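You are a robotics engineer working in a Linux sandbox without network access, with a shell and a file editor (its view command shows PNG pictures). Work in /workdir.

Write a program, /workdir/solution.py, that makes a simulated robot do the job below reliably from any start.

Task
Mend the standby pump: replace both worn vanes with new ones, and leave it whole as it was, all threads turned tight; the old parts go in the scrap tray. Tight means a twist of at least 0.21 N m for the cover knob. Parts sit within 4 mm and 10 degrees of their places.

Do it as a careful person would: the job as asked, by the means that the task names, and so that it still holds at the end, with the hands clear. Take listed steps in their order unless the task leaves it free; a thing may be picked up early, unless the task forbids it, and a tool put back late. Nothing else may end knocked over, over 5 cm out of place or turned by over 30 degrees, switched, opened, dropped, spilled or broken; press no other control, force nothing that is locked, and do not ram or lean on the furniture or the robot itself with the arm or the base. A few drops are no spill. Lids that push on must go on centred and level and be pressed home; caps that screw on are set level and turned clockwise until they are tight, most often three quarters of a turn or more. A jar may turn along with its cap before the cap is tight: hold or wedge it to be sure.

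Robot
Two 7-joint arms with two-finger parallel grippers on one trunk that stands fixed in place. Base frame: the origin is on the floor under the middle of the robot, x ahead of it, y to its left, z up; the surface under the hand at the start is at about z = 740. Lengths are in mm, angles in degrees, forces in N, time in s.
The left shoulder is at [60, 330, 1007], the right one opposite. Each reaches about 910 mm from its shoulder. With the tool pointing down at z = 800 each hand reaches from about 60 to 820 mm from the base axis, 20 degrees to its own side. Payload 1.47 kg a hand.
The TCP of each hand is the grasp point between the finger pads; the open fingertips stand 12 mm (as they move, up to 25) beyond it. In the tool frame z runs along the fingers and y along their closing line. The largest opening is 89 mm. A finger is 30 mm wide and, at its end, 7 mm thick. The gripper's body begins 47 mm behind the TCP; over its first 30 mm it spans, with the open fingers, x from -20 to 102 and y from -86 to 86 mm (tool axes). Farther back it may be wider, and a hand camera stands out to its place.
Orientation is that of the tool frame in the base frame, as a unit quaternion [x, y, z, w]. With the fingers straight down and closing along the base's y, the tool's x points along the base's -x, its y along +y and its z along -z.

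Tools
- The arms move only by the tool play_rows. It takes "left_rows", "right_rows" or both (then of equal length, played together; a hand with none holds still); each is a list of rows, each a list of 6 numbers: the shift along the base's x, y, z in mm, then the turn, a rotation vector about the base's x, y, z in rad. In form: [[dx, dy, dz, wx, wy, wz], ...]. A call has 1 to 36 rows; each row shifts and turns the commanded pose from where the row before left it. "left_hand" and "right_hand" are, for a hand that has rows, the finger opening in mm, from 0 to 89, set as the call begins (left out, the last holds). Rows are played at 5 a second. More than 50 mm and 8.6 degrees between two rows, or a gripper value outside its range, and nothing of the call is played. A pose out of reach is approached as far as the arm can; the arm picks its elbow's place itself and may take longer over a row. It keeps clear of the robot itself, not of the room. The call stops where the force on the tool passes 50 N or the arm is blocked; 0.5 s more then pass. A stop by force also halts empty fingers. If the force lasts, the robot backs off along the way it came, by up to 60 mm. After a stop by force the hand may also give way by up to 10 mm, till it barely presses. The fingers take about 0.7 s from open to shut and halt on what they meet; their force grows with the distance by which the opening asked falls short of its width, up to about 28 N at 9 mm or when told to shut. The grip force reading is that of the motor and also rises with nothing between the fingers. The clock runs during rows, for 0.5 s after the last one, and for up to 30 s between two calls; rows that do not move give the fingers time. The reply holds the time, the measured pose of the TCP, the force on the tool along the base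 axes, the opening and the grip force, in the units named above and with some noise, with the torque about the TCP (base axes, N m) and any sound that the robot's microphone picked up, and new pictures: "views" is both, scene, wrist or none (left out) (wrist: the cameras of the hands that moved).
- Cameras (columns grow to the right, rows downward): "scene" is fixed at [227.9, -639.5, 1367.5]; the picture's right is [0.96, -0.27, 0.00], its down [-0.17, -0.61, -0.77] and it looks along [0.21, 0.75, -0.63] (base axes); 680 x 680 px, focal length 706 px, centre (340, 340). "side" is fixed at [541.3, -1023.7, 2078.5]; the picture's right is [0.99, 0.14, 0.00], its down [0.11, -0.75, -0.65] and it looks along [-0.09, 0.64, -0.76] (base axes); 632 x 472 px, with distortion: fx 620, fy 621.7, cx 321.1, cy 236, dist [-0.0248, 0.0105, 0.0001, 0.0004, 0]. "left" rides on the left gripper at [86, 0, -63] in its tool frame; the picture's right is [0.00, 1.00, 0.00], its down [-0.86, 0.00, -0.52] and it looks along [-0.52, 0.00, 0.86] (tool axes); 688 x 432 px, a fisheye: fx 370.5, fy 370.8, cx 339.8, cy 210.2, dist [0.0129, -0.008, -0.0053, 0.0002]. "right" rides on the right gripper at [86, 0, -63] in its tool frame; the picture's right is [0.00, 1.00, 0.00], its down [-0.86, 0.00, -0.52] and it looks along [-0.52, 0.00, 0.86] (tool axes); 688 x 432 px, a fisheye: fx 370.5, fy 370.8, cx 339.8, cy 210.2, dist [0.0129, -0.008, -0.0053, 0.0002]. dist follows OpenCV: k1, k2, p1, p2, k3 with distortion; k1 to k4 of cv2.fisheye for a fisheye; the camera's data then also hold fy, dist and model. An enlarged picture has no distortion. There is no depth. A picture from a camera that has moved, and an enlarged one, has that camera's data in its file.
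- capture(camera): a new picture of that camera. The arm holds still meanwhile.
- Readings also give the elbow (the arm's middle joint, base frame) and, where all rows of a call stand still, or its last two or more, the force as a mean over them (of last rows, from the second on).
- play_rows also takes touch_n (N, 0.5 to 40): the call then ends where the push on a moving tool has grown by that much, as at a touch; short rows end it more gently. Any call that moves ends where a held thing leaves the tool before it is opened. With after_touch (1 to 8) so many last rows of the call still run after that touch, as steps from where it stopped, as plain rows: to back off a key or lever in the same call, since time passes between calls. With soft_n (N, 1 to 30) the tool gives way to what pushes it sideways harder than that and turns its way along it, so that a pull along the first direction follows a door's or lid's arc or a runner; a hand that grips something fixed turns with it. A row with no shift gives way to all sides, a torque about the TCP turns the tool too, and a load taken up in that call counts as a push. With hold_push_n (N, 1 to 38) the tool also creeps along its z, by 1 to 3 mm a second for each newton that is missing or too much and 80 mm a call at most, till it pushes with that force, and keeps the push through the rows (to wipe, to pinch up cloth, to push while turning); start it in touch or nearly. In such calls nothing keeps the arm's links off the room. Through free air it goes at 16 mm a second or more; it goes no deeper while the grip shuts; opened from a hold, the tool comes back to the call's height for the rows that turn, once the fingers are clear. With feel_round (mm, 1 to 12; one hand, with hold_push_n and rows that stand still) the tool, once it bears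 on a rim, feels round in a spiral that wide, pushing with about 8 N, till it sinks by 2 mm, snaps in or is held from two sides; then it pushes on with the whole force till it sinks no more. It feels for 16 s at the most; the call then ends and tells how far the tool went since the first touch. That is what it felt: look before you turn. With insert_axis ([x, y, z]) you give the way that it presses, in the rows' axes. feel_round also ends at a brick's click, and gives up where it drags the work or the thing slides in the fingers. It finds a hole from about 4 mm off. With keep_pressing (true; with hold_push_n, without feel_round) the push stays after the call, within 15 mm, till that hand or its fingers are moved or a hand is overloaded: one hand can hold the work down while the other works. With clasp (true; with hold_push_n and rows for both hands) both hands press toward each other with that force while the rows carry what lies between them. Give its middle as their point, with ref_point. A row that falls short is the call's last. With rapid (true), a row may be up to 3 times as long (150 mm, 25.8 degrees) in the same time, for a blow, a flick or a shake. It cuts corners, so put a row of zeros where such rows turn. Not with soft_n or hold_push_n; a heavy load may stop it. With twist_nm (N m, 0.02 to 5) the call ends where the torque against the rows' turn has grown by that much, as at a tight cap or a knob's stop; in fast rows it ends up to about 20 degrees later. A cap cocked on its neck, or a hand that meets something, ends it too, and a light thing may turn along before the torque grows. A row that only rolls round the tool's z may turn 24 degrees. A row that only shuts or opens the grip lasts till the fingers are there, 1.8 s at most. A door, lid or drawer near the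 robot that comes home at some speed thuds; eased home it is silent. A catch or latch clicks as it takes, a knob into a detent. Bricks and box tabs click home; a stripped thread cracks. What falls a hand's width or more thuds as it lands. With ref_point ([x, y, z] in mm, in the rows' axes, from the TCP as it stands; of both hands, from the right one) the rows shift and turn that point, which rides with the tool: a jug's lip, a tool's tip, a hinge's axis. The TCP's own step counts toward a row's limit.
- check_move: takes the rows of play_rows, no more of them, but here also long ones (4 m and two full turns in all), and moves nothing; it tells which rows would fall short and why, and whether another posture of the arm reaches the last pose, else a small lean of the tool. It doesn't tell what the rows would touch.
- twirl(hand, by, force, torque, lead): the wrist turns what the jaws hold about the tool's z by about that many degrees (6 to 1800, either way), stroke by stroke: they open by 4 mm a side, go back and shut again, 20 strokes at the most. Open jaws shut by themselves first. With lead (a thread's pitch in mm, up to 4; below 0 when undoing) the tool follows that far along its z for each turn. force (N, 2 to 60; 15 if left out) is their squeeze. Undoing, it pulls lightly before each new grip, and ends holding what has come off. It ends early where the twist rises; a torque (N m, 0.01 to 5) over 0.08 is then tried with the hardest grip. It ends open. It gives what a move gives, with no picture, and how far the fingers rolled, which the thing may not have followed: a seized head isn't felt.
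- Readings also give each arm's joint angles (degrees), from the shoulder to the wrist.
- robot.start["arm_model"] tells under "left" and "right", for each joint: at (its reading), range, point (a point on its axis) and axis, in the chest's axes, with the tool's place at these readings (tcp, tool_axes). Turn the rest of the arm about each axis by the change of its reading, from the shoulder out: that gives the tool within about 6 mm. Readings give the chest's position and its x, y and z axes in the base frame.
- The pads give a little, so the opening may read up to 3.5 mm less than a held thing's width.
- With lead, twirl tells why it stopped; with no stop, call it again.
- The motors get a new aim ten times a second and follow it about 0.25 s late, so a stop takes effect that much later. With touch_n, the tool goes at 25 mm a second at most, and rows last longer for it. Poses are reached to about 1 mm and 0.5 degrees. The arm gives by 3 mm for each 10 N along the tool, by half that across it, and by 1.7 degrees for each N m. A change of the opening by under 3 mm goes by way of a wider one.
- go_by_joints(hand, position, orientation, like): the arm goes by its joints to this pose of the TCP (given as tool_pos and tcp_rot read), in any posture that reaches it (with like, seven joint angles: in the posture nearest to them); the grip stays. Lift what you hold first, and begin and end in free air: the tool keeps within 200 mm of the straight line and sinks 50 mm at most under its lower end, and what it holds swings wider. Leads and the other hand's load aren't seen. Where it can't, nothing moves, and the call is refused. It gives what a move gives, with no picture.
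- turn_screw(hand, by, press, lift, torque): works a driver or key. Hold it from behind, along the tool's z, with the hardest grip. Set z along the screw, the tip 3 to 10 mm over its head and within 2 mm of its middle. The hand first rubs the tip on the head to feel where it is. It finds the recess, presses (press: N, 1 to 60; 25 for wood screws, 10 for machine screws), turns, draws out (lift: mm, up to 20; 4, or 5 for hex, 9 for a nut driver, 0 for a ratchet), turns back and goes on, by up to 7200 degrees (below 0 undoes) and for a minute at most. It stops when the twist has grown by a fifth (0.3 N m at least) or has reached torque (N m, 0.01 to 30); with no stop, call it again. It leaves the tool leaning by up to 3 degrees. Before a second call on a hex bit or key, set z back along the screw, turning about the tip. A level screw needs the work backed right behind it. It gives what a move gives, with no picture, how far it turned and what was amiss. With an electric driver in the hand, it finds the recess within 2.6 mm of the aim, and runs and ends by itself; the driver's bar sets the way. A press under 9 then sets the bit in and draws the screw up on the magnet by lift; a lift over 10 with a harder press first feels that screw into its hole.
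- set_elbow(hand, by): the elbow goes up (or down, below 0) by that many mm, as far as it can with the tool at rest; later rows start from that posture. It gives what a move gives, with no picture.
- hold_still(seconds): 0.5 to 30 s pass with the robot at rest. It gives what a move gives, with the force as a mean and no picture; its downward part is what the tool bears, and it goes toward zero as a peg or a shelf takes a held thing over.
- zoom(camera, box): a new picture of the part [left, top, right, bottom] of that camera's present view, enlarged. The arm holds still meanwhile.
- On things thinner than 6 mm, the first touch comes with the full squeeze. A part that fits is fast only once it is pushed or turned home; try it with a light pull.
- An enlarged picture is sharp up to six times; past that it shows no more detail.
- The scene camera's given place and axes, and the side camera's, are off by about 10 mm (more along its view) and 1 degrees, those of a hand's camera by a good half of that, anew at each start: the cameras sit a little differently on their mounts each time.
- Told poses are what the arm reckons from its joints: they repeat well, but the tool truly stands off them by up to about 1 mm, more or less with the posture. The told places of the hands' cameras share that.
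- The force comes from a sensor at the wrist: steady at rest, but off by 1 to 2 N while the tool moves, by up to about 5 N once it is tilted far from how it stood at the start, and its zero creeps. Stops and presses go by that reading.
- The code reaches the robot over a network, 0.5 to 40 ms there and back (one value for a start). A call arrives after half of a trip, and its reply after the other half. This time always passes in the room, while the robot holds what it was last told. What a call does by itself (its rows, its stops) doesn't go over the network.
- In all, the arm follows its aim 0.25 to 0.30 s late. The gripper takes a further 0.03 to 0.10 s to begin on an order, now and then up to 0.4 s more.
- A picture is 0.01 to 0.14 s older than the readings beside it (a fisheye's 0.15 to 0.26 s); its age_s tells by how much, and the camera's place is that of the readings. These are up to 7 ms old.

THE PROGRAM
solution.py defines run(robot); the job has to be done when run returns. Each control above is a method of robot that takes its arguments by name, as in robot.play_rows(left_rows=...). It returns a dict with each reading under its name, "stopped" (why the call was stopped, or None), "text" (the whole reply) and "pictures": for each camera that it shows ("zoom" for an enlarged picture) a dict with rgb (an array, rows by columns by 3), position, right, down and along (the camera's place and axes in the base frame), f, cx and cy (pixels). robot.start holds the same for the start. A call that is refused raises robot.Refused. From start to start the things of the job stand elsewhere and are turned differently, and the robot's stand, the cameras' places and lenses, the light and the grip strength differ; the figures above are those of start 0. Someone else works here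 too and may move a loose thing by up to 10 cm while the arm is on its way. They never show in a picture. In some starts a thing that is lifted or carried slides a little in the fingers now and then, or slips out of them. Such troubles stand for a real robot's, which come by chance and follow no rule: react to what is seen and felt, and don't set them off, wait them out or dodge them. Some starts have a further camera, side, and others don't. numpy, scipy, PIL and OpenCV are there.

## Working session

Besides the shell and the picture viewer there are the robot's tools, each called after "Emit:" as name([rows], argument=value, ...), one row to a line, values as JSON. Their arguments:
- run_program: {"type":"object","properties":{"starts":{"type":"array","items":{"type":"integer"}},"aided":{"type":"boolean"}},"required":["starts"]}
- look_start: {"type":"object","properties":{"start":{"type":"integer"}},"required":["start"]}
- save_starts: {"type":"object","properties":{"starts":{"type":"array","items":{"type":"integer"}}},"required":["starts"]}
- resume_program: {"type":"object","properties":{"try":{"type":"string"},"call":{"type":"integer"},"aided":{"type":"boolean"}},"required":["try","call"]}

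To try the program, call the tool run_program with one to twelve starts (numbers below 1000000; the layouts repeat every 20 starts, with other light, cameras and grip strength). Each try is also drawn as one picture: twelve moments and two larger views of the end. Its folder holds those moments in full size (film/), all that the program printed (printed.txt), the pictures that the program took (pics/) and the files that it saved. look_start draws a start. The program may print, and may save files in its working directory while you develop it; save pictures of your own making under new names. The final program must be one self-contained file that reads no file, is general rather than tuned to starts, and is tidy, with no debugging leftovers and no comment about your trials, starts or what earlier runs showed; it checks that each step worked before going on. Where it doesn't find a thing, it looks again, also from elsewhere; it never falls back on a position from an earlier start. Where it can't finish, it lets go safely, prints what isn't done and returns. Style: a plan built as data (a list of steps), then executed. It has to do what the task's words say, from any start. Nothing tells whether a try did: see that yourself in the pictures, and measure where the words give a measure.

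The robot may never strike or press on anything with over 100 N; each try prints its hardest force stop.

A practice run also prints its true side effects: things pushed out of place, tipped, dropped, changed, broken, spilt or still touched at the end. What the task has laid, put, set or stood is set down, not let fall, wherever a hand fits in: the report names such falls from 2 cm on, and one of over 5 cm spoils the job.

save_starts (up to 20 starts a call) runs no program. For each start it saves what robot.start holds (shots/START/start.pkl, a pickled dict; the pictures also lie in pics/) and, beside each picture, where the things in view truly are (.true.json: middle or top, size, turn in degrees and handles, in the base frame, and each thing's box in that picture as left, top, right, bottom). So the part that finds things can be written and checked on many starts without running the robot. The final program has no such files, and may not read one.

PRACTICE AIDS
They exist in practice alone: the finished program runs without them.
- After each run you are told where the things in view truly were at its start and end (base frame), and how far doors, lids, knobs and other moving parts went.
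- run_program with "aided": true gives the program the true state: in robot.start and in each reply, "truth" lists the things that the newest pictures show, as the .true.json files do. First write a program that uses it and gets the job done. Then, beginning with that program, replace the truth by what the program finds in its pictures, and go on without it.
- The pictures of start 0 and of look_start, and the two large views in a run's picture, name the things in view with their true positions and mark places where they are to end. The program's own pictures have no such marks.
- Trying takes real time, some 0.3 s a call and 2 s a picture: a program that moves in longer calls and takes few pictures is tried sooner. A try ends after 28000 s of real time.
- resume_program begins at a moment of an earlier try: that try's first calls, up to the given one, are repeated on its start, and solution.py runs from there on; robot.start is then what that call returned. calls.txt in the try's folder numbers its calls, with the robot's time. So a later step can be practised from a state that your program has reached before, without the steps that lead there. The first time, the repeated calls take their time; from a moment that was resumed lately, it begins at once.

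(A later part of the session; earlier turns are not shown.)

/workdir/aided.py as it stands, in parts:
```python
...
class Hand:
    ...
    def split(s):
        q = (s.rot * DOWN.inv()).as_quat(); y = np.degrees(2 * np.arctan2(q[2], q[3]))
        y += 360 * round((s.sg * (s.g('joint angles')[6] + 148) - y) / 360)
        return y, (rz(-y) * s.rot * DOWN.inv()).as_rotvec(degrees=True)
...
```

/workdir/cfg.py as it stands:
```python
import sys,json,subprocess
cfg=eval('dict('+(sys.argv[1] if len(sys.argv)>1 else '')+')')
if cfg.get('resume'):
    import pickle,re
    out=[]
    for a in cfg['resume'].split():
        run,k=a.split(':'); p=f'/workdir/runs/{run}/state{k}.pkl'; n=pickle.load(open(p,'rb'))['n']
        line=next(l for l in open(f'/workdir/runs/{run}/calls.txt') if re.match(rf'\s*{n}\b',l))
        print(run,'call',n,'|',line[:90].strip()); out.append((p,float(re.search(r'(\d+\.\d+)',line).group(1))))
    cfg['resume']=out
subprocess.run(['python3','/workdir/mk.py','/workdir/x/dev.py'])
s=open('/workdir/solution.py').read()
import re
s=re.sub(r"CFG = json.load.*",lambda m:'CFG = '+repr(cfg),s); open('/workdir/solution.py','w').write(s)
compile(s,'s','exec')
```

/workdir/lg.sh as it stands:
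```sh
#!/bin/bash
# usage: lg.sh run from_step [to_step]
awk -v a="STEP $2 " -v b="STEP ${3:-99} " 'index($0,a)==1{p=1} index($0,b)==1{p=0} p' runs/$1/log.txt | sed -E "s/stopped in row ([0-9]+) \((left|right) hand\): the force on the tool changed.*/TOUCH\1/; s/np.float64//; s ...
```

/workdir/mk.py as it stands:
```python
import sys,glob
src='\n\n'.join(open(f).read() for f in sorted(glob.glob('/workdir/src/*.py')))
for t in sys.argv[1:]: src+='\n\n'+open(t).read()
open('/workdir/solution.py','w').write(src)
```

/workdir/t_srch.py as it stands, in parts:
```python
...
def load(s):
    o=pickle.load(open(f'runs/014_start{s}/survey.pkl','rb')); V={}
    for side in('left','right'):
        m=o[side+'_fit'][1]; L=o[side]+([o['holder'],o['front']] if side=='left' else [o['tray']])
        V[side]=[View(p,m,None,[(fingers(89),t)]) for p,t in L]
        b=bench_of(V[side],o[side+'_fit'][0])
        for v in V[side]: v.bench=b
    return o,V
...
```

Emit:
run_program(starts=[600,602,603,605,607,608,609,610,612,615,617,618])

```text
start 600: the program ran to its end; ended at 1431 s after 424 calls; force stops 0; side effects: none; picture: runs/036_start600/film.png
truly, at the start (base frame, mm): pump cover middle [420.0, 10.0, 821.0], turned -90.0 degrees; carbon vane middle [410.0, 260.0, 762.0], turned 0.0 degrees; carbon vane middle [410.0, 200.0, 762.0], turned 0.0 degrees; cover knob middle [420.0, 92.0, 824.0], turned -90.0 degrees; cover knob middle [420.0, -72.0, 824.0], turned -90.0 degrees; scrap tray top [296.0, -188.0, 744.0], turned -91.0 degrees; scrap tray middle [296.0, -188.0, 752.0], turned -91.0 degrees
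truly, at the end (base frame, mm): pump cover middle [420.0, 11.0, 821.0], turned -90.0 degrees; carbon vane middle [399.0, 26.0, 795.0], turned 135.0 degrees; carbon vane middle [442.0, 28.0, 795.0], turned 45.0 degrees; cover knob middle [420.0, 92.0, 824.0], turned 157.0 degrees; cover knob middle [420.0, -72.0, 824.0], turned 152.0 degrees; worn vane middle [301.0, -162.0, 746.0], turned 89.0 degrees; worn vane middle [300.0, -211.0, 746.0], turned 90.0 degrees; scrap tray top [296.0, -188.0, 744.0], turned -91.0 degrees; tin middle [300.0, -420.0, 749.0], turned -115.0 degrees; loupe middle [390.0, -425.0, 749.0], turned -90.0 degrees; tin middle [480.0, -415.0, 749.0], turned -81.0 degrees
The pump is mended.

start 602: the program ran to its end; ended at 1438 s after 429 calls; force stops 0; side effects: none; picture: runs/036_start602/film.png
truly, at the start (base frame, mm): pump cover middle [420.0, 10.0, 821.0], turned -90.0 degrees; carbon vane middle [410.0, 260.0, 762.0], turned 0.0 degrees; carbon vane middle [410.0, 200.0, 762.0], turned 0.0 degrees; cover knob middle [420.0, 92.0, 824.0], turned -90.0 degrees; cover knob middle [420.0, -72.0, 824.0], turned -90.0 degrees; scrap tray top [469.0, -253.0, 744.0], turned -88.0 degrees; scrap tray middle [469.0, -253.0, 752.0], turned -88.0 degrees
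truly, at the end (base frame, mm): pump cover middle [419.0, 9.0, 821.0], turned -90.0 degrees; carbon vane middle [397.0, 27.0, 795.0], turned 136.0 degrees; carbon vane middle [441.0, 27.0, 795.0], turned 46.0 degrees; cover knob middle [420.0, 92.0, 824.0], turned -123.0 degrees; cover knob middle [420.0, -72.0, 824.0], turned 165.0 degrees; worn vane middle [465.0, -229.0, 746.0], turned 91.0 degrees; worn vane middle [473.0, -278.0, 746.0], turned 91.0 degrees; scrap tray top [470.0, -254.0, 744.0], turned -88.0 degrees; tin middle [300.0, -420.0, 749.0], turned -115.0 degrees; loupe middle [390.0, -425.0, 749.0], turned -90.0 degrees; tin middle [480.0, -415.0, 749.0], turned -81.0 degrees
The pump is mended.

start 603: the program ran to its end; ended at 1490 s after 448 calls; force stops 0; side effects: none; picture: runs/036_start603/film.png
truly, at the start (base frame, mm): pump cover middle [420.0, 10.0, 821.0], turned -90.0 degrees; carbon vane middle [410.0, 260.0, 762.0], turned 0.0 degrees; carbon vane middle [410.0, 200.0, 762.0], turned 0.0 degrees; cover knob middle [420.0, 92.0, 824.0], turned -90.0 degrees; cover knob middle [420.0, -72.0, 824.0], turned -90.0 degrees; scrap tray top [522.0, -214.0, 744.0], turned -72.0 degrees; scrap tray middle [522.0, -214.0, 752.0], turned -72.0 degrees; leaflet middle [743.0, -28.0, 873.0], turned -91.0 degrees; tin middle [480.0, -415.0, 749.0], turned -81.0 degrees; loupe middle [390.0, -425.0, 749.0], turned -90.0 degrees; tin middle [300.0, -420.0, 749.0], turned -115.0 degrees
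truly, at the end (base frame, mm): pump cover middle [420.0, 10.0, 821.0], turned -90.0 degrees; carbon vane middle [398.0, 27.0, 795.0], turned 135.0 degrees; carbon vane middle [442.0, 28.0, 795.0], turned 45.0 degrees; cover knob middle [420.0, 92.0, 824.0], turned 164.0 degrees; cover knob middle [420.0, -72.0, 824.0], turned 129.0 degrees; worn vane middle [532.0, -236.0, 746.0], turned 109.0 degrees; worn vane middle [520.0, -189.0, 746.0], turned 109.0 degrees; scrap tray top [523.0, -215.0, 744.0], turned -72.0 degrees; tin middle [300.0, -420.0, 749.0], turned -115.0 degrees; loupe middle [390.0, -425.0, 749.0], turned -90.0 degrees; tin middle [480.0, -415.0, 749.0], turned -81.0 degrees
trouble while trying to fit the second new vane: the second new vane slipped out of the left hand
The pump is mended.

start 605: the program ran to its end; ended at 1507 s after 468 calls; force stops 0; side effects: none; picture: runs/036_start605/film.png
truly, at the start (base frame, mm): pump cover middle [420.0, 10.0, 821.0], turned -90.0 degrees; carbon vane middle [410.0, 260.0, 762.0], turned 0.0 degrees; carbon vane middle [410.0, 200.0, 762.0], turned 0.0 degrees; cover knob middle [420.0, 92.0, 824.0], turned -90.0 degrees; cover knob middle [420.0, -72.0, 824.0], turned -90.0 degrees; scrap tray top [478.0, -217.0, 744.0], turned -121.0 degrees; scrap tray middle [478.0, -217.0, 752.0], turned -121.0 degrees; tin middle [480.0, -415.0, 749.0], turned -81.0 degrees; loupe middle [390.0, -425.0, 749.0], turned -90.0 degrees; leaflet middle [758.0, -38.0, 873.0], turned -90.0 degrees; tin middle [300.0, -420.0, 749.0], turned -115.0 degrees
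truly, at the end (base frame, mm): pump cover middle [420.0, 10.0, 821.0], turned -90.0 degrees; carbon vane middle [398.0, 26.0, 795.0], turned 136.0 degrees; carbon vane middle [442.0, 27.0, 795.0], turned 46.0 degrees; cover knob middle [420.0, 92.0, 824.0], turned 162.0 degrees; cover knob middle [420.0, -72.0, 824.0], turned 169.0 degrees; worn vane middle [486.0, -193.0, 746.0], turned 60.0 degrees; worn vane middle [463.0, -237.0, 746.0], turned 59.0 degrees; scrap tray top [478.0, -218.0, 744.0], turned -121.0 degrees; tin middle [300.0, -420.0, 749.0], turned -115.0 degrees; loupe middle [390.0, -425.0, 749.0], turned -90.0 degrees; tin middle [480.0, -415.0, 749.0], turned -81.0 degrees; scrap tray middle [478.0, -218.0, 752.0], turned -121.0 degrees
trouble while trying to fit the second new vane: the second new vane does not go down into its seat
trouble while trying to put the cover back: the left arm was stopped on its way: stopped in row 14 (left hand): the force on the tool changed by as much as was asked; the commanded pose now lies on the row's line, as far along as the tool got
The pump is mended.

start 607: the program ran to its end; ended at 1434 s after 413 calls; force stops 0; side effects: none; picture: runs/036_start607/film.png
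truly, at the start (base frame, mm): pump cover middle [420.0, -40.0, 821.0], turned -90.0 degrees; carbon vane middle [410.0, 210.0, 762.0], turned 0.0 degrees; carbon vane middle [410.0, 150.0, 762.0], turned 0.0 degrees; cover knob middle [420.0, 42.0, 824.0], turned -90.0 degrees; cover knob middle [420.0, -122.0, 824.0], turned -90.0 degrees; scrap tray top [527.0, -305.0, 744.0], turned -118.0 degrees; scrap tray middle [527.0, -305.0, 752.0], turned -118.0 degrees; tin middle [480.0, -465.0, 749.0], turned -81.0 degrees; loupe middle [390.0, -475.0, 749.0], turned -90.0 degrees; tin middle [300.0, -470.0, 749.0], turned -115.0 degrees
truly, at the end (base frame, mm): pump cover middle [420.0, -40.0, 821.0], turned -90.0 degrees; carbon vane middle [398.0, -23.0, 795.0], turned 135.0 degrees; carbon vane middle [442.0, -24.0, 795.0], turned 45.0 degrees; cover knob middle [420.0, 42.0, 824.0], turned 132.0 degrees; cover knob middle [420.0, -122.0, 824.0], turned 130.0 degrees; worn vane middle [517.0, -329.0, 746.0], turned 61.0 degrees; worn vane middle [538.0, -282.0, 746.0], turned 62.0 degrees; scrap tray top [528.0, -306.0, 744.0], turned -118.0 degrees; tin middle [300.0, -470.0, 749.0], turned -115.0 degrees; loupe middle [390.0, -475.0, 749.0], turned -90.0 degrees; tin middle [480.0, -465.0, 749.0], turned -81.0 degrees; scrap tray middle [528.0, -306.0, 752.0], turned -118.0 degrees
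The pump is mended.

start 608: the program ran to its end; ended at 1410 s after 413 calls; force stops 0; side effects: none; picture: runs/036_start608/film.png
truly, at the start (base frame, mm): pump cover middle [420.0, 10.0, 821.0], turned -90.0 degrees; carbon vane middle [410.0, 260.0, 762.0], turned 0.0 degrees; carbon vane middle [410.0, 200.0, 762.0], turned 0.0 degrees; cover knob middle [420.0, 92.0, 824.0], turned -90.0 degrees; cover knob middle [420.0, -72.0, 824.0], turned -90.0 degrees; scrap tray top [432.0, -197.0, 744.0], turned -107.0 degrees; scrap tray middle [432.0, -197.0, 752.0], turned -107.0 degrees; leaflet middle [752.0, 24.0, 873.0], turned -93.0 degrees
truly, at the end (base frame, mm): pump cover middle [420.0, 11.0, 821.0], turned -90.0 degrees; carbon vane middle [398.0, 27.0, 795.0], turned 135.0 degrees; carbon vane middle [441.0, 27.0, 795.0], turned 45.0 degrees; cover knob middle [420.0, 92.0, 824.0], turned 163.0 degrees; cover knob middle [420.0, -72.0, 824.0], turned -116.0 degrees; worn vane middle [443.0, -175.0, 746.0], turned 73.0 degrees; worn vane middle [420.0, -220.0, 746.0], turned 73.0 degrees; scrap tray top [432.0, -197.0, 744.0], turned -107.0 degrees; tin middle [300.0, -420.0, 749.0], turned -115.0 degrees; loupe middle [390.0, -425.0, 749.0], turned -90.0 degrees; tin middle [480.0, -415.0, 749.0], turned -81.0 degrees
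The pump is mended.

start 609: the program ran to its end; ended at 1820 s after 604 calls; force stops 1, the hardest at 50 N; side effects: none; picture: runs/036_start609/film.png
truly, at the start (base frame, mm): pump cover middle [420.0, 10.0, 821.0], turned -90.0 degrees; carbon vane middle [410.0, 260.0, 762.0], turned 0.0 degrees; carbon vane middle [410.0, 200.0, 762.0], turned 0.0 degrees; cover knob middle [420.0, 92.0, 824.0], turned -90.0 degrees; cover knob middle [420.0, -72.0, 824.0], turned -90.0 degrees; scrap tray top [519.0, -258.0, 744.0], turned -127.0 degrees; scrap tray middle [519.0, -258.0, 752.0], turned -127.0 degrees; leaflet middle [765.0, -34.0, 873.0], turned -89.0 degrees; tin middle [480.0, -415.0, 749.0], turned -81.0 degrees; loupe middle [390.0, -425.0, 749.0], turned -90.0 degrees
truly, at the end (base frame, mm): pump cover middle [420.0, 10.0, 821.0], turned -90.0 degrees; carbon vane middle [398.0, 26.0, 795.0], turned 135.0 degrees; carbon vane middle [443.0, 27.0, 795.0], turned 45.0 degrees; cover knob middle [420.0, 92.0, 824.0], turned 140.0 degrees; cover knob middle [420.0, -72.0, 824.0], turned 128.0 degrees; worn vane middle [504.0, -278.0, 746.0], turned 54.0 degrees; worn vane middle [533.0, -238.0, 746.0], turned 52.0 degrees; scrap tray top [520.0, -259.0, 744.0], turned -127.0 degrees; tin middle [300.0, -420.0, 749.0], turned -115.0 degrees; loupe middle [390.0, -425.0, 749.0], turned -90.0 degrees; tin middle [480.0, -415.0, 749.0], turned -81.0 degrees; scrap tray middle [520.0, -259.0, 752.0], turned -127.0 degrees
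trouble while trying to fit the first new vane: the first new vane slipped out of the left hand
trouble while trying to fit the first new vane: the left arm was stopped on its way: stopped in row 36 (left hand): the force on the tool changed by as much as was asked; the commanded pose now lies on the row's line, as far along as the tool got
trouble while trying to fit the first new vane: the left arm was stopped on its way: stopped in row 13 (left hand): the force on the tool changed by as much as was asked; the commanded pose now lies on the row's line, as far along as the tool got
trouble while trying to fit the first new vane: the left arm was stopped on its way: stopped in row 14 (left hand): the force on the tool changed by as much as was asked; the commanded pose now lies on the row's line, as far along as the tool got
trouble while trying to fit the first new vane: the left arm was stopped on its way: stopped in row 18 (left hand): the force on the tool changed by as much as was asked; the commanded pose now lies on the row's line, as far along as the tool got
trouble while trying to fit the first new vane: there is no level ground under the first new vane
trouble while trying to fit the first new vane: the fingers missed the first new vane
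trouble while trying to screw the left knob tight: the left knob is not where it was
The pump is mended.

start 610: the program ran to its end; ended at 1475 s after 431 calls; force stops 0; side effects: none; picture: runs/036_start610/film.png
truly, at the start (base frame, mm): pump cover middle [420.0, 10.0, 821.0], turned -90.0 degrees; carbon vane middle [410.0, 260.0, 762.0], turned 0.0 degrees; carbon vane middle [410.0, 200.0, 762.0], turned 0.0 degrees; cover knob middle [420.0, 92.0, 824.0], turned -90.0 degrees; cover knob middle [420.0, -72.0, 824.0], turned -90.0 degrees; scrap tray top [460.0, -261.0, 744.0], turned -111.0 degrees; scrap tray middle [460.0, -261.0, 752.0], turned -111.0 degrees; tin middle [480.0, -415.0, 749.0], turned -81.0 degrees; loupe middle [390.0, -425.0, 749.0], turned -90.0 degrees; tin middle [300.0, -420.0, 749.0], turned -115.0 degrees; leaflet middle [755.0, 44.0, 873.0], turned -86.0 degrees
truly, at the end (base frame, mm): pump cover middle [419.0, 10.0, 821.0], turned -90.0 degrees; carbon vane middle [398.0, 26.0, 795.0], turned 135.0 degrees; carbon vane middle [443.0, 27.0, 795.0], turned 46.0 degrees; cover knob middle [420.0, 92.0, 824.0], turned 163.0 degrees; cover knob middle [420.0, -72.0, 824.0], turned 160.0 degrees; worn vane middle [450.0, -285.0, 746.0], turned 69.0 degrees; worn vane middle [470.0, -237.0, 746.0], turned 67.0 degrees; scrap tray top [461.0, -262.0, 744.0], turned -111.0 degrees; tin middle [300.0, -420.0, 749.0], turned -115.0 degrees; loupe middle [390.0, -425.0, 749.0], turned -90.0 degrees; tin middle [480.0, -415.0, 749.0], turned -81.0 degrees; scrap tray middle [461.0, -262.0, 752.0], turned -111.0 degrees
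The pump is mended.

start 612: the program ran to its end; ended at 1409 s after 413 calls; force stops 0; side effects: none; picture: runs/036_start612/film.png
truly, at the start (base frame, mm): pump cover middle [470.0, 110.0, 821.0], turned -90.0 degrees; carbon vane middle [460.0, 360.0, 762.0], turned 0.0 degrees; carbon vane middle [460.0, 300.0, 762.0], turned 0.0 degrees; cover knob middle [470.0, 192.0, 824.0], turned -90.0 degrees; cover knob middle [470.0, 28.0, 824.0], turned -90.0 degrees; scrap tray top [435.0, -71.0, 744.0], turned 2.0 degrees; scrap tray middle [435.0, -71.0, 752.0], turned 2.0 degrees; tin middle [350.0, -320.0, 749.0], turned -115.0 degrees; loupe middle [440.0, -325.0, 749.0], turned -90.0 degrees; tin middle [530.0, -315.0, 749.0], turned -81.0 degrees
truly, at the end (base frame, mm): pump cover middle [471.0, 111.0, 821.0], turned -90.0 degrees; carbon vane middle [448.0, 127.0, 795.0], turned 135.0 degrees; carbon vane middle [492.0, 128.0, 795.0], turned 45.0 degrees; cover knob middle [470.0, 192.0, 824.0], turned 164.0 degrees; cover knob middle [470.0, 28.0, 824.0], turned -109.0 degrees; worn vane middle [412.0, -70.0, 746.0], turned -178.0 degrees; worn vane middle [460.0, -74.0, 746.0], turned -178.0 degrees; scrap tray top [436.0, -72.0, 744.0], turned 2.0 degrees; tin middle [350.0, -320.0, 749.0], turned -115.0 degrees; loupe middle [440.0, -325.0, 749.0], turned -90.0 degrees; tin middle [530.0, -315.0, 749.0], turned -81.0 degrees
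The pump is mended.

start 615: the program ran to its end; ended at 1417 s after 416 calls; force stops 0; side effects: none; picture: runs/036_start615/film.png
truly, at the start (base frame, mm): pump cover middle [420.0, 10.0, 821.0], turned -90.0 degrees; carbon vane middle [410.0, 260.0, 762.0], turned 0.0 degrees; carbon vane middle [410.0, 200.0, 762.0], turned 0.0 degrees; cover knob middle [420.0, 92.0, 824.0], turned -90.0 degrees; cover knob middle [420.0, -72.0, 824.0], turned -90.0 degrees; scrap tray top [333.0, -216.0, 744.0], turned -71.0 degrees; scrap tray middle [333.0, -216.0, 752.0], turned -71.0 degrees; leaflet middle [752.0, 13.0, 873.0], turned -85.0 degrees; tin middle [480.0, -415.0, 749.0], turned -81.0 degrees; loupe middle [390.0, -425.0, 749.0], turned -90.0 degrees; tin middle [300.0, -420.0, 749.0], turned -115.0 degrees
truly, at the end (base frame, mm): pump cover middle [421.0, 10.0, 821.0], turned -90.0 degrees; carbon vane middle [398.0, 27.0, 795.0], turned 135.0 degrees; carbon vane middle [442.0, 27.0, 795.0], turned 45.0 degrees; cover knob middle [420.0, 92.0, 824.0], turned 164.0 degrees; cover knob middle [420.0, -72.0, 824.0], turned 152.0 degrees; worn vane middle [342.0, -240.0, 746.0], turned 107.0 degrees; worn vane middle [326.0, -193.0, 746.0], turned 109.0 degrees; scrap tray top [333.0, -217.0, 744.0], turned -71.0 degrees; tin middle [300.0, -420.0, 749.0], turned -115.0 degrees; loupe middle [390.0, -425.0, 749.0], turned -90.0 degrees; tin middle [480.0, -415.0, 749.0], turned -81.0 degrees; scrap tray middle [333.0, -217.0, 752.0], turned -71.0 degrees
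The pump is mended.

start 617: the program ran to its end; ended at 1403 s after 414 calls; force stops 0; side effects: none; picture: runs/036_start617/film.png
truly, at the start (base frame, mm): pump cover middle [420.0, 10.0, 821.0], turned -90.0 degrees; carbon vane middle [410.0, 260.0, 762.0], turned 0.0 degrees; carbon vane middle [410.0, 200.0, 762.0], turned 0.0 degrees; cover knob middle [420.0, 92.0, 824.0], turned -90.0 degrees; cover knob middle [420.0, -72.0, 824.0], turned -90.0 degrees; scrap tray top [441.0, -212.0, 744.0], turned -48.0 degrees; scrap tray middle [441.0, -212.0, 752.0], turned -48.0 degrees
truly, at the end (base frame, mm): pump cover middle [420.0, 9.0, 821.0], turned -90.0 degrees; carbon vane middle [398.0, 26.0, 795.0], turned 135.0 degrees; carbon vane middle [442.0, 28.0, 795.0], turned 46.0 degrees; cover knob middle [420.0, 92.0, 824.0], turned -108.0 degrees; cover knob middle [420.0, -72.0, 824.0], turned 164.0 degrees; worn vane middle [460.0, -229.0, 746.0], turned 133.0 degrees; worn vane middle [428.0, -192.0, 746.0], turned 132.0 degrees; scrap tray top [442.0, -213.0, 744.0], turned -48.0 degrees; tin middle [300.0, -420.0, 749.0], turned -115.0 degrees; loupe middle [390.0, -425.0, 749.0], turned -90.0 degrees; tin middle [480.0, -415.0, 749.0], turned -81.0 degrees
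The pump is mended.

start 618: the program ran to its end; ended at 1439 s after 434 calls; force stops 0; side effects: none; picture: runs/036_start618/film.png
truly, at the start (base frame, mm): pump cover middle [420.0, 10.0, 821.0], turned -90.0 degrees; carbon vane middle [410.0, 260.0, 762.0], turned 0.0 degrees; carbon vane middle [410.0, 200.0, 762.0], turned 0.0 degrees; cover knob middle [420.0, 92.0, 824.0], turned -90.0 degrees; cover knob middle [420.0, -72.0, 824.0], turned -90.0 degrees; scrap tray top [474.0, -275.0, 744.0], turned -84.0 degrees; scrap tray middle [474.0, -275.0, 752.0], turned -84.0 degrees; leaflet middle [752.0, -53.0, 873.0], turned -92.0 degrees; tin middle [480.0, -415.0, 749.0], turned -81.0 degrees; loupe middle [390.0, -425.0, 749.0], turned -90.0 degrees; tin middle [300.0, -420.0, 749.0], turned -115.0 degrees
truly, at the end (base frame, mm): pump cover middle [420.0, 9.0, 821.0], turned -90.0 degrees; carbon vane middle [398.0, 27.0, 795.0], turned 135.0 degrees; carbon vane middle [442.0, 28.0, 795.0], turned 45.0 degrees; cover knob middle [420.0, 92.0, 824.0], turned 162.0 degrees; cover knob middle [420.0, -72.0, 824.0], turned 157.0 degrees; worn vane middle [469.0, -250.0, 746.0], turned 96.0 degrees; worn vane middle [476.0, -299.0, 746.0], turned 97.0 degrees; scrap tray top [475.0, -276.0, 744.0], turned -84.0 degrees; tin middle [300.0, -420.0, 749.0], turned -115.0 degrees; loupe middle [390.0, -425.0, 749.0], turned -90.0 degrees; tin middle [480.0, -415.0, 749.0], turned -81.0 degrees; scrap tray middle [475.0, -276.0, 752.0], turned -84.0 degrees
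The pump is mended.
```

View /workdir/runs/036_start609/film.png

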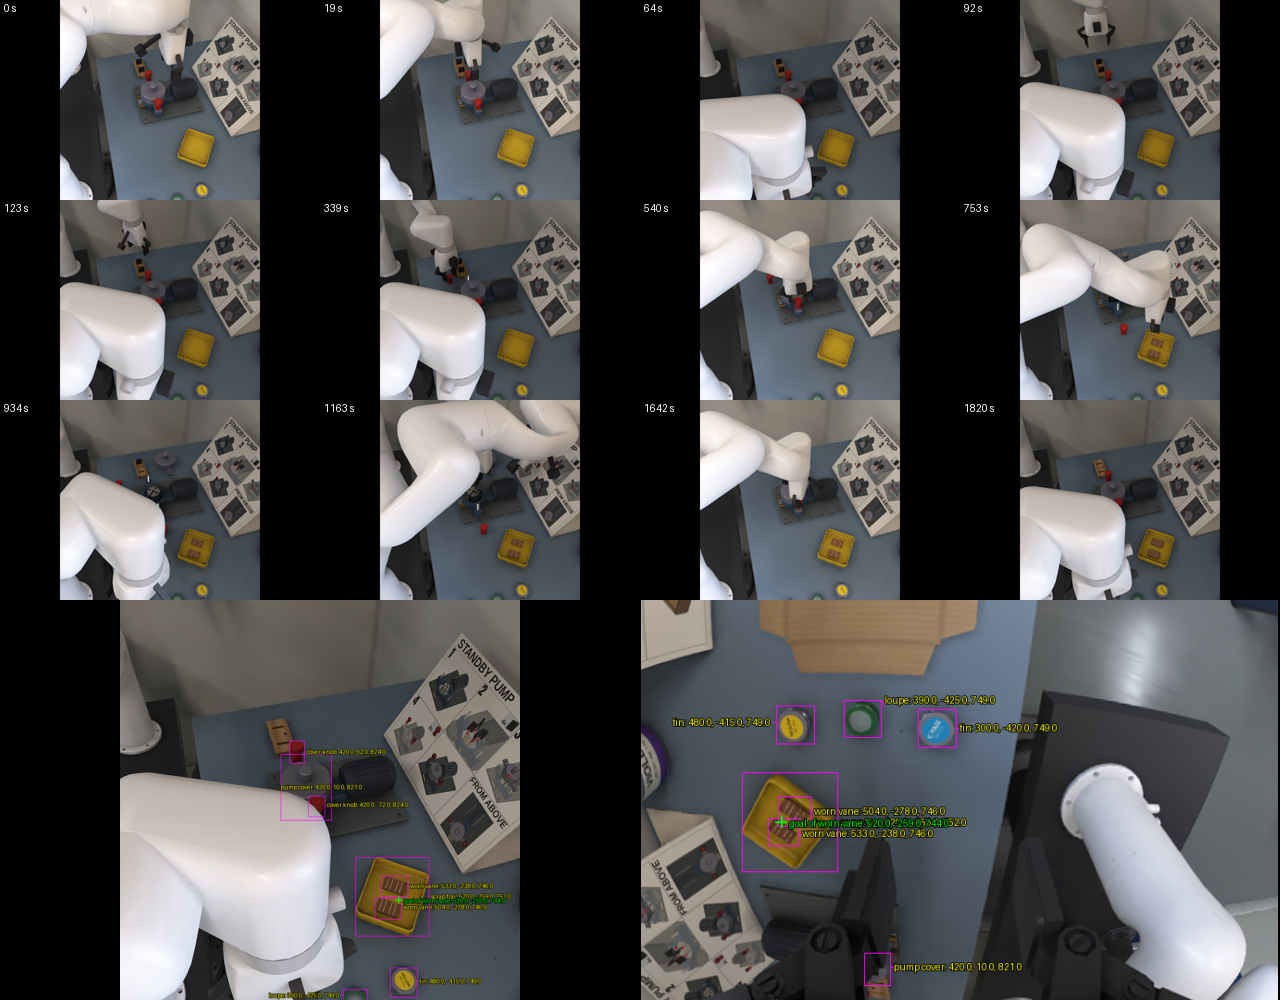

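```bash
cd /workdir; ls runs/036_start609 | head; cat sh.sh; grep -n -v -E "play_rows$|check_move$|zoom$|capture$" runs/036_start609/calls.txt | sed -n 1,60p | cut -c1-140
```

```text
calls.txt
film
film.png
pics
printed.txt
solution.py
#!/bin/bash
# compact log: sh.sh run from_call to_call
awk -v a=$2 -v b=$3 '/^  #/{n=substr($1,2)+0} n>=a && n<=b' runs/$1/log.txt | grep -v "check_move\|^ *polish.*sup 0.[012]" | sed -E "s/stopped in row ([0-9]+) \((left|right) hand\): the force on the tool changed.*/TOUCH\1/; s/np.float64//; s/ +/ /g; s/\[ /[/g; s/ \]/]/g; s/ \([0-9.]+s\)//; s/hardest press.*//; s/stops so far.*//; s/\{'position[^}]*\}//; s/ t[0-9.]+ / /; /sup/!s/([0-9])\.[0-9]*( |\])/\1\2/g; s/'(left|right)_hand'/op/; s/; the commanded.*//; s/KNOB_KIND|COVER_KIND//" | ( [ -n "$F" ] && cat || sed -E 's/ F\[[^]]*\]//' ) | cut -c1-${W:-150}
6:6 3.1 s go_by_joints
26:26 40.9 s go_by_joints
40:40 70.8 s go_by_joints
52:52 91.8 s go_by_joints
83:83 185.7 s twirl
86:86 245.4 s twirl
89:89 305.4 s twirl
92:92 322.2 s twirl
107:107 358.7 s go_by_joints
114:114 420.3 s twirl
117:117 480.3 s twirl
120:120 540.4 s twirl
123:123 557.2 s twirl
292:292 913.1 s go_by_joints
308:308 949.8 s go_by_joints
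326:326 979.2 s go_by_joints
343:343 1018.4 s go_by_joints
424:424 1193.4 s go_by_joints
524:524 1420.4 s twirl
527:527 1469.6 s twirl
530:530 1519.0 s twirl
533:533 1538.1 s twirl
536:536 1552.8 s twirl
562:562 1641.6 s twirl
565:565 1690.8 s twirl
568:568 1739.9 s twirl
571:571 1758.8 s twirl
574:574 1773.3 s twirl
```

```bash
cd /workdir; sed -n 236,345p runs/036_start609/calls.txt | awk '{printf "%s:%s:%s ", $1,int($2),substr($4,1,2)}'; echo; python3 - <<'E'
import glob,json,numpy as np
for f in sorted(glob.glob('runs/036_start609/pics/*.json')):
    n=int(f.split('/')[-1][:3])
    if 0<=n:
        j=json.load(open(f)); 
        if 'position' in j: print(f.split('/')[-1][:-5].replace('_zoom','z').replace('_left','L').replace('_right','R'), ','.join(str(int(x)) for x in j['position']), end=' | ') if 215<n<330 else None
E
```

```text
236:792:pl 237:794:pl 238:795:ch 239:797:pl 240:797:ca 241:797:ch 242:802:pl 243:802:ca 244:802:ch 245:806:pl 246:806:ca 247:808:ch 248:809:pl 249:809:zo 250:810:ch 251:814:pl 252:814:zo 253:814:ch 254:818:pl 255:818:zo 256:825:pl 257:826:ch 258:826:ch 259:832:pl 260:833:pl 261:833:zo 262:835:pl 263:839:pl 264:840:pl 265:843:pl 266:851:pl 267:852:ch 268:855:pl 269:856:ch 270:860:pl 271:861:ch 272:865:pl 273:866:ch 274:872:pl 275:872:zo 276:873:pl 277:875:pl 278:876:pl 279:877:ch 280:885:pl 281:889:pl 282:889:zo 283:889:ch 284:896:pl 285:896:zo 286:900:pl 287:902:pl 288:907:pl 289:908:pl 290:910:pl 291:911:pl 292:913:go 293:913:ch 294:916:pl 295:916:zo 296:916:ch 297:920:pl 298:920:zo 299:921:ch 300:925:pl 301:925:zo 302:934:pl 303:936:ch 304:936:ch 305:944:pl 306:945:pl 307:947:pl 308:949:go 309:951:pl 310:951:zo 311:952:pl 312:955:pl 313:957:pl 314:959:pl 315:960:pl 316:961:ch 317:964:pl 318:964:ca 319:964:ch 320:968:pl 321:968:ca 322:969:ch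 323:973:pl 324:973:ca 325:977:pl 326:979:go 327:979:ch 328:980:pl 329:980:zo 330:980:ch 331:985:pl 332:985:zo 333:985:ch 334:989:pl 335:989:zo 336:998:pl 337:1002:ch 338:1007:pl 339:1010:pl 340:1012:pl 341:1014:pl 342:1016:pl 343:1018:go 344:1018:ch 345:1022:pl 
218z 511,-369,886 | 221z 583,-232,885 | 224z 427,-225,885 | 229z 450,-26,921 | 237L 463,-275,888 | 246R 440,-172,933 | 249R 633,-180,934 | 252R 544,-353,933 | 255z 540,-330,884 | 258z 612,-192,884 | 261z 456,-185,884 | 266z 335,202,885 | 274L 316,134,943 | 277L 511,144,944 | 280L 420,316,943 | 283z 411,292,903 | 286z 485,155,902 | 289z 327,147,903 | 295z 486,200,877 | 310z 284,16,834 | 318z 522,108,917 | 321z 585,-218,1085 | 
```

```bash
cd /workdir; python3 cfg.py "until=13,cap=1000"
```

```text
(no output)
```

Emit:
run_program(starts=[609], aided=true)

```text
start 609: the program ran to its end; ended at 665 s after 187 calls; force stops 0; side effects: none; picture: runs/037_start609/film.png
truly, at the start (base frame, mm): pump cover middle [420.0, 10.0, 821.0], turned -90.0 degrees; carbon vane middle [410.0, 260.0, 762.0], turned 0.0 degrees; carbon vane middle [410.0, 200.0, 762.0], turned 0.0 degrees; cover knob middle [420.0, 92.0, 824.0], turned -90.0 degrees; cover knob middle [420.0, -72.0, 824.0], turned -90.0 degrees; scrap tray top [519.0, -258.0, 744.0], turned -127.0 degrees; scrap tray middle [519.0, -258.0, 752.0], turned -127.0 degrees; leaflet middle [765.0, -34.0, 873.0], turned -89.0 degrees; tin middle [480.0, -415.0, 749.0], turned -81.0 degrees; loupe middle [390.0, -425.0, 749.0], turned -90.0 degrees
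truly, at the end (base frame, mm): pump cover middle [540.0, 245.0, 771.0], turned -90.0 degrees; carbon vane middle [410.0, 260.0, 762.0], turned 0.0 degrees; carbon vane middle [403.0, -12.0, 795.0], turned -135.0 degrees; carbon vane middle [410.0, 200.0, 762.0], turned 0.0 degrees; cover knob middle [339.0, 158.0, 762.0], turned -90.0 degrees; cover knob middle [433.0, -151.0, 762.0], turned -90.0 degrees; worn vane middle [504.0, -279.0, 746.0], turned 54.0 degrees; scrap tray top [520.0, -259.0, 744.0], turned -127.0 degrees; scrap tray middle [520.0, -259.0, 752.0], turned -127.0 degrees; tin middle [480.0, -415.0, 749.0], turned -81.0 degrees; loupe middle [390.0, -425.0, 749.0], turned -90.0 degrees; tin middle [300.0, -420.0, 749.0], turned -115.0 degrees; purple ink can middle [800.0, -360.0, 786.0], turned -80.0 degrees; leaflet middle [765.0, -34.0, 873.0], turned -89.0 degrees
FAILED lay the second worn vane in the scrap tray
```

```bash
cd /workdir; cp final_036.py solution.py; W=190 ./lg.sh 037_start609 12 13 | grep -v -E "check_move|sup 0.[012]" | sed -E "s/\{'position.*//" | head -84
```

```text
(no output)
```

```bash
cd /workdir && cmp solution.py final_036.py && echo same && ls && wc -l solution.py
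```

```text
same
aided.py
aided_lib.py
cams.py
cfg.py
dev_lib.py
dv.py
e1.py
e2.py
e3.py
e4.py
ed.py
fallback_025.py
final_036.py
lg.sh
log.txt
mk.py
mk.sh
mkdata.py
mkdata_lib.py
mon.txt
pics
runs
sh.sh
shots
show.py
solution.py
src
src_bak1
src_bak2
src_bak3
src_bak4
src_bak5
src_bak6
src_bak7
src_bak8
start0
summ.py
t1.py
t_bare.py
t_bare2.py
t_bare3.py
t_bare4.py
t_cal.py
t_col.py
t_col2.py
t_d2.py
t_dims.py
t_drag.py
t_drops.py
t_edge.py
t_edge2.py
t_edge3.py
t_end.py
t_ep.py
t_ep2.py
t_gauge.py
t_main.py
t_miss.py
t_model.py
t_mot.py
t_motor.py
t_ov.py
t_plan.py
t_plan2.py
t_planall.sh
t_post.py
t_post2.py
t_post3.py
t_res.py
t_slide.py
t_span.py
t_srch.py
t_stuck.py
t_sup.py
t_tight.py
t_tone.py
t_tone2.py
t_up.py
util.py
v
x
1855 solution.py
```

Emit:
run_program(starts=[601,604,606,611,613,614,616,619], aided=false)

```text
start 601: the program ran to its end; ended at 1475 s after 436 calls; force stops 0; side effects: none; picture: runs/038_start601/film.png
truly, at the start (base frame, mm): pump cover middle [420.0, 10.0, 821.0], turned -90.0 degrees; carbon vane middle [410.0, 260.0, 762.0], turned 0.0 degrees; carbon vane middle [410.0, 200.0, 762.0], turned 0.0 degrees; cover knob middle [420.0, 92.0, 824.0], turned -90.0 degrees; cover knob middle [420.0, -72.0, 824.0], turned -90.0 degrees; scrap tray top [388.0, -236.0, 744.0], turned -85.0 degrees; scrap tray middle [388.0, -236.0, 752.0], turned -85.0 degrees
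truly, at the end (base frame, mm): pump cover middle [421.0, 11.0, 821.0], turned -90.0 degrees; carbon vane middle [397.0, 27.0, 795.0], turned 135.0 degrees; carbon vane middle [442.0, 28.0, 795.0], turned 45.0 degrees; cover knob middle [420.0, 92.0, 824.0], turned 154.0 degrees; cover knob middle [420.0, -72.0, 824.0], turned 144.0 degrees; worn vane middle [395.0, -260.0, 746.0], turned 95.0 degrees; worn vane middle [391.0, -210.0, 746.0], turned 95.0 degrees; scrap tray top [388.0, -237.0, 744.0], turned -85.0 degrees; tin middle [300.0, -420.0, 749.0], turned -115.0 degrees; loupe middle [390.0, -425.0, 749.0], turned -90.0 degrees; tin middle [480.0, -415.0, 749.0], turned -81.0 degrees; scrap tray middle [388.0, -237.0, 752.0], turned -85.0 degrees
trouble while trying to screw the right knob tight: the right knob is not where it was
The pump is mended.

start 604: the program ran to its end; ended at 1454 s after 435 calls; force stops 0; side effects: none; picture: runs/038_start604/film.png
truly, at the start (base frame, mm): pump cover middle [420.0, 10.0, 821.0], turned -90.0 degrees; carbon vane middle [410.0, 260.0, 762.0], turned 0.0 degrees; carbon vane middle [410.0, 200.0, 762.0], turned 0.0 degrees; cover knob middle [420.0, 92.0, 824.0], turned -90.0 degrees; cover knob middle [420.0, -72.0, 824.0], turned -90.0 degrees; scrap tray top [454.0, -204.0, 744.0], turned -90.0 degrees; scrap tray middle [454.0, -204.0, 752.0], turned -90.0 degrees
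truly, at the end (base frame, mm): pump cover middle [420.0, 9.0, 821.0], turned -90.0 degrees; carbon vane middle [398.0, 27.0, 795.0], turned 134.0 degrees; carbon vane middle [443.0, 27.0, 795.0], turned 44.0 degrees; cover knob middle [420.0, 92.0, 824.0], turned -118.0 degrees; cover knob middle [420.0, -72.0, 824.0], turned 159.0 degrees; worn vane middle [460.0, -179.0, 746.0], turned 90.0 degrees; worn vane middle [451.0, -226.0, 746.0], turned 89.0 degrees; scrap tray top [455.0, -204.0, 744.0], turned -90.0 degrees; tin middle [300.0, -420.0, 749.0], turned -115.0 degrees; loupe middle [390.0, -425.0, 749.0], turned -90.0 degrees; tin middle [480.0, -415.0, 749.0], turned -81.0 degrees
trouble while trying to put the cover back: the cover is not where it was
The pump is mended.

start 606: the program ran to its end; ended at 1470 s after 456 calls; force stops 0; side effects: none; picture: runs/038_start606/film.png
truly, at the start (base frame, mm): pump cover middle [470.0, 110.0, 821.0], turned -90.0 degrees; carbon vane middle [460.0, 360.0, 762.0], turned 0.0 degrees; carbon vane middle [460.0, 300.0, 762.0], turned 0.0 degrees; cover knob middle [470.0, 192.0, 824.0], turned -90.0 degrees; cover knob middle [470.0, 28.0, 824.0], turned -90.0 degrees; scrap tray top [379.0, -132.0, 744.0], turned -106.0 degrees; scrap tray middle [379.0, -132.0, 752.0], turned -106.0 degrees; leaflet middle [795.0, 151.0, 873.0], turned -83.0 degrees
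truly, at the end (base frame, mm): pump cover middle [469.0, 110.0, 821.0], turned -90.0 degrees; carbon vane middle [447.0, 127.0, 795.0], turned 135.0 degrees; carbon vane middle [492.0, 127.0, 795.0], turned 45.0 degrees; cover knob middle [470.0, 192.0, 824.0], turned 163.0 degrees; cover knob middle [470.0, 28.0, 824.0], turned -109.0 degrees; worn vane middle [388.0, -106.0, 746.0], turned 74.0 degrees; worn vane middle [376.0, -156.0, 746.0], turned 74.0 degrees; scrap tray top [379.0, -133.0, 744.0], turned -106.0 degrees; tin middle [350.0, -320.0, 749.0], turned -115.0 degrees; loupe middle [440.0, -325.0, 749.0], turned -90.0 degrees; tin middle [530.0, -315.0, 749.0], turned -81.0 degrees
trouble while trying to fit the first new vane: the first new vane slipped out of the left hand
trouble while trying to put the cover back: the cover slipped out of the left hand
The pump is mended.

start 611: the program ran to its end; ended at 1423 s after 414 calls; force stops 0; side effects: none; picture: runs/038_start611/film.png
truly, at the start (base frame, mm): pump cover middle [420.0, 110.0, 821.0], turned -90.0 degrees; carbon vane middle [410.0, 360.0, 762.0], turned 0.0 degrees; carbon vane middle [410.0, 300.0, 762.0], turned 0.0 degrees; cover knob middle [420.0, 192.0, 824.0], turned -90.0 degrees; cover knob middle [420.0, 28.0, 824.0], turned -90.0 degrees; scrap tray top [436.0, -86.0, 744.0], turned 6.0 degrees; scrap tray middle [436.0, -86.0, 752.0], turned 6.0 degrees; tin middle [480.0, -315.0, 749.0], turned -81.0 degrees; loupe middle [390.0, -325.0, 749.0], turned -90.0 degrees; tin middle [300.0, -320.0, 749.0], turned -115.0 degrees; leaflet middle [758.0, 192.0, 873.0], turned -88.0 degrees
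truly, at the end (base frame, mm): pump cover middle [420.0, 110.0, 821.0], turned -90.0 degrees; carbon vane middle [397.0, 127.0, 795.0], turned 135.0 degrees; carbon vane middle [442.0, 127.0, 795.0], turned 45.0 degrees; cover knob middle [420.0, 192.0, 824.0], turned 162.0 degrees; cover knob middle [420.0, 28.0, 824.0], turned -112.0 degrees; worn vane middle [462.0, -85.0, 746.0], turned 8.0 degrees; worn vane middle [414.0, -93.0, 746.0], turned -173.0 degrees; scrap tray top [436.0, -86.0, 744.0], turned 6.0 degrees; tin middle [300.0, -320.0, 749.0], turned -115.0 degrees; loupe middle [390.0, -325.0, 749.0], turned -90.0 degrees; tin middle [480.0, -315.0, 749.0], turned -81.0 degrees
The pump is mended.

start 613: the program ran to its end; ended at 1499 s after 464 calls; force stops 0; side effects: none; picture: runs/038_start613/film.png
truly, at the start (base frame, mm): pump cover middle [420.0, 10.0, 821.0], turned -90.0 degrees; carbon vane middle [410.0, 260.0, 762.0], turned 0.0 degrees; carbon vane middle [410.0, 200.0, 762.0], turned 0.0 degrees; cover knob middle [420.0, 92.0, 824.0], turned -90.0 degrees; cover knob middle [420.0, -72.0, 824.0], turned -90.0 degrees; scrap tray top [328.0, -215.0, 744.0], turned -89.0 degrees; scrap tray middle [328.0, -215.0, 752.0], turned -89.0 degrees; tin middle [480.0, -415.0, 749.0], turned -81.0 degrees; loupe middle [390.0, -425.0, 749.0], turned -90.0 degrees; tin middle [300.0, -420.0, 749.0], turned -115.0 degrees
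truly, at the end (base frame, mm): pump cover middle [420.0, 10.0, 821.0], turned -90.0 degrees; carbon vane middle [442.0, 28.0, 795.0], turned 46.0 degrees; cover knob middle [420.0, 92.0, 824.0], turned 157.0 degrees; cover knob middle [420.0, -72.0, 824.0], turned 162.0 degrees; worn vane middle [330.0, -189.0, 746.0], turned 91.0 degrees; worn vane middle [332.0, -238.0, 746.0], turned 91.0 degrees; scrap tray top [328.0, -216.0, 744.0], turned -89.0 degrees; tin middle [300.0, -420.0, 749.0], turned -115.0 degrees; loupe middle [390.0, -425.0, 749.0], turned -90.0 degrees; tin middle [480.0, -415.0, 749.0], turned -81.0 degrees; scrap tray middle [328.0, -216.0, 752.0], turned -89.0 degrees
trouble while trying to fit the second new vane: the second new vane slipped out of the left hand
The pump is mended.

start 614: the program ran to its end; ended at 1614 s after 546 calls; force stops 0; side effects: none; picture: runs/038_start614/film.png
truly, at the start (base frame, mm): pump cover middle [420.0, -90.0, 821.0], turned -90.0 degrees; carbon vane middle [410.0, 160.0, 762.0], turned 0.0 degrees; carbon vane middle [410.0, 100.0, 762.0], turned 0.0 degrees; cover knob middle [420.0, -8.0, 824.0], turned -90.0 degrees; cover knob middle [420.0, -172.0, 824.0], turned -90.0 degrees; scrap tray top [536.0, -324.0, 744.0], turned -123.0 degrees; scrap tray middle [536.0, -324.0, 752.0], turned -123.0 degrees; leaflet middle [747.0, -95.0, 873.0], turned -92.0 degrees
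truly, at the end (base frame, mm): pump cover middle [420.0, -91.0, 821.0], turned -90.0 degrees; carbon vane middle [399.0, -74.0, 795.0], turned 135.0 degrees; carbon vane middle [442.0, -73.0, 795.0], turned 45.0 degrees; cover knob middle [420.0, -8.0, 824.0], turned -113.0 degrees; cover knob middle [420.0, -172.0, 824.0], turned 162.0 degrees; worn vane middle [548.0, -301.0, 746.0], turned 57.0 degrees; worn vane middle [529.0, -348.0, 746.0], turned -123.0 degrees; scrap tray top [536.0, -325.0, 744.0], turned -123.0 degrees; tin middle [300.0, -520.0, 749.0], turned -115.0 degrees; loupe middle [390.0, -525.0, 749.0], turned -90.0 degrees; tin middle [480.0, -515.0, 749.0], turned -81.0 degrees; scrap tray middle [536.0, -325.0, 752.0], turned -123.0 degrees
trouble while trying to set the cover aside: the cover slipped out of the left hand
trouble while trying to fit the second new vane: the second new vane does not go down into its seat
trouble while trying to put the cover back: the left arm was stopped on its way: stopped in row 6 (left hand): the force on the tool changed by as much as was asked; the commanded pose now lies on the row's line, as far along as the tool got
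The pump is mended.

start 616: the program ran to its end; ended at 1441 s after 415 calls; force stops 0; side effects: none; picture: runs/038_start616/film.png
truly, at the start (base frame, mm): pump cover middle [420.0, 60.0, 821.0], turned -90.0 degrees; carbon vane middle [410.0, 310.0, 762.0], turned 0.0 degrees; carbon vane middle [410.0, 250.0, 762.0], turned 0.0 degrees; cover knob middle [420.0, 142.0, 824.0], turned -90.0 degrees; cover knob middle [420.0, -22.0, 824.0], turned -90.0 degrees; scrap tray top [476.0, -207.0, 744.0], turned -110.0 degrees; scrap tray middle [476.0, -207.0, 752.0], turned -110.0 degrees
truly, at the end (base frame, mm): pump cover middle [420.0, 59.0, 821.0], turned -90.0 degrees; carbon vane middle [399.0, 77.0, 795.0], turned 135.0 degrees; carbon vane middle [443.0, 78.0, 795.0], turned 44.0 degrees; cover knob middle [420.0, 142.0, 824.0], turned 131.0 degrees; cover knob middle [420.0, -22.0, 824.0], turned 163.0 degrees; worn vane middle [466.0, -228.0, 746.0], turned 70.0 degrees; worn vane middle [488.0, -185.0, 746.0], turned -109.0 degrees; scrap tray top [477.0, -207.0, 744.0], turned -110.0 degrees; tin middle [300.0, -370.0, 749.0], turned -115.0 degrees; loupe middle [390.0, -375.0, 749.0], turned -90.0 degrees; tin middle [480.0, -365.0, 749.0], turned -81.0 degrees
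trouble while trying to put the cover back: the left arm was stopped on its way: stopped in row 13 (left hand): the force on the tool changed by as much as was asked; the commanded pose now lies on the row's line, as far along as the tool got
The pump is mended.

start 619: the program ran to its end; ended at 1477 s after 452 calls; force stops 0; side effects: none; picture: runs/038_start619/film.png
truly, at the start (base frame, mm): pump cover middle [420.0, -90.0, 821.0], turned -90.0 degrees; carbon vane middle [410.0, 160.0, 762.0], turned 0.0 degrees; carbon vane middle [410.0, 100.0, 762.0], turned 0.0 degrees; cover knob middle [420.0, -8.0, 824.0], turned -90.0 degrees; cover knob middle [420.0, -172.0, 824.0], turned -90.0 degrees; scrap tray top [414.0, -367.0, 744.0], turned -64.0 degrees; scrap tray middle [414.0, -367.0, 752.0], turned -64.0 degrees; tin middle [480.0, -515.0, 749.0], turned -81.0 degrees; loupe middle [390.0, -525.0, 749.0], turned -90.0 degrees; tin middle [300.0, -520.0, 749.0], turned -115.0 degrees
truly, at the end (base frame, mm): pump cover middle [420.0, -90.0, 821.0], turned -90.0 degrees; carbon vane middle [399.0, -74.0, 795.0], turned 135.0 degrees; carbon vane middle [442.0, -73.0, 795.0], turned 45.0 degrees; cover knob middle [420.0, -8.0, 824.0], turned -118.0 degrees; cover knob middle [420.0, -172.0, 824.0], turned 152.0 degrees; worn vane middle [403.0, -343.0, 746.0], turned 122.0 degrees; worn vane middle [428.0, -386.0, 746.0], turned 116.0 degrees; scrap tray top [414.0, -367.0, 744.0], turned -64.0 degrees; tin middle [300.0, -520.0, 749.0], turned -115.0 degrees; loupe middle [390.0, -525.0, 749.0], turned -90.0 degrees; scrap tray middle [414.0, -367.0, 752.0], turned -64.0 degrees; tin middle [480.0, -515.0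, 749.0], turned -81.0 degrees
The pump is mended.
```

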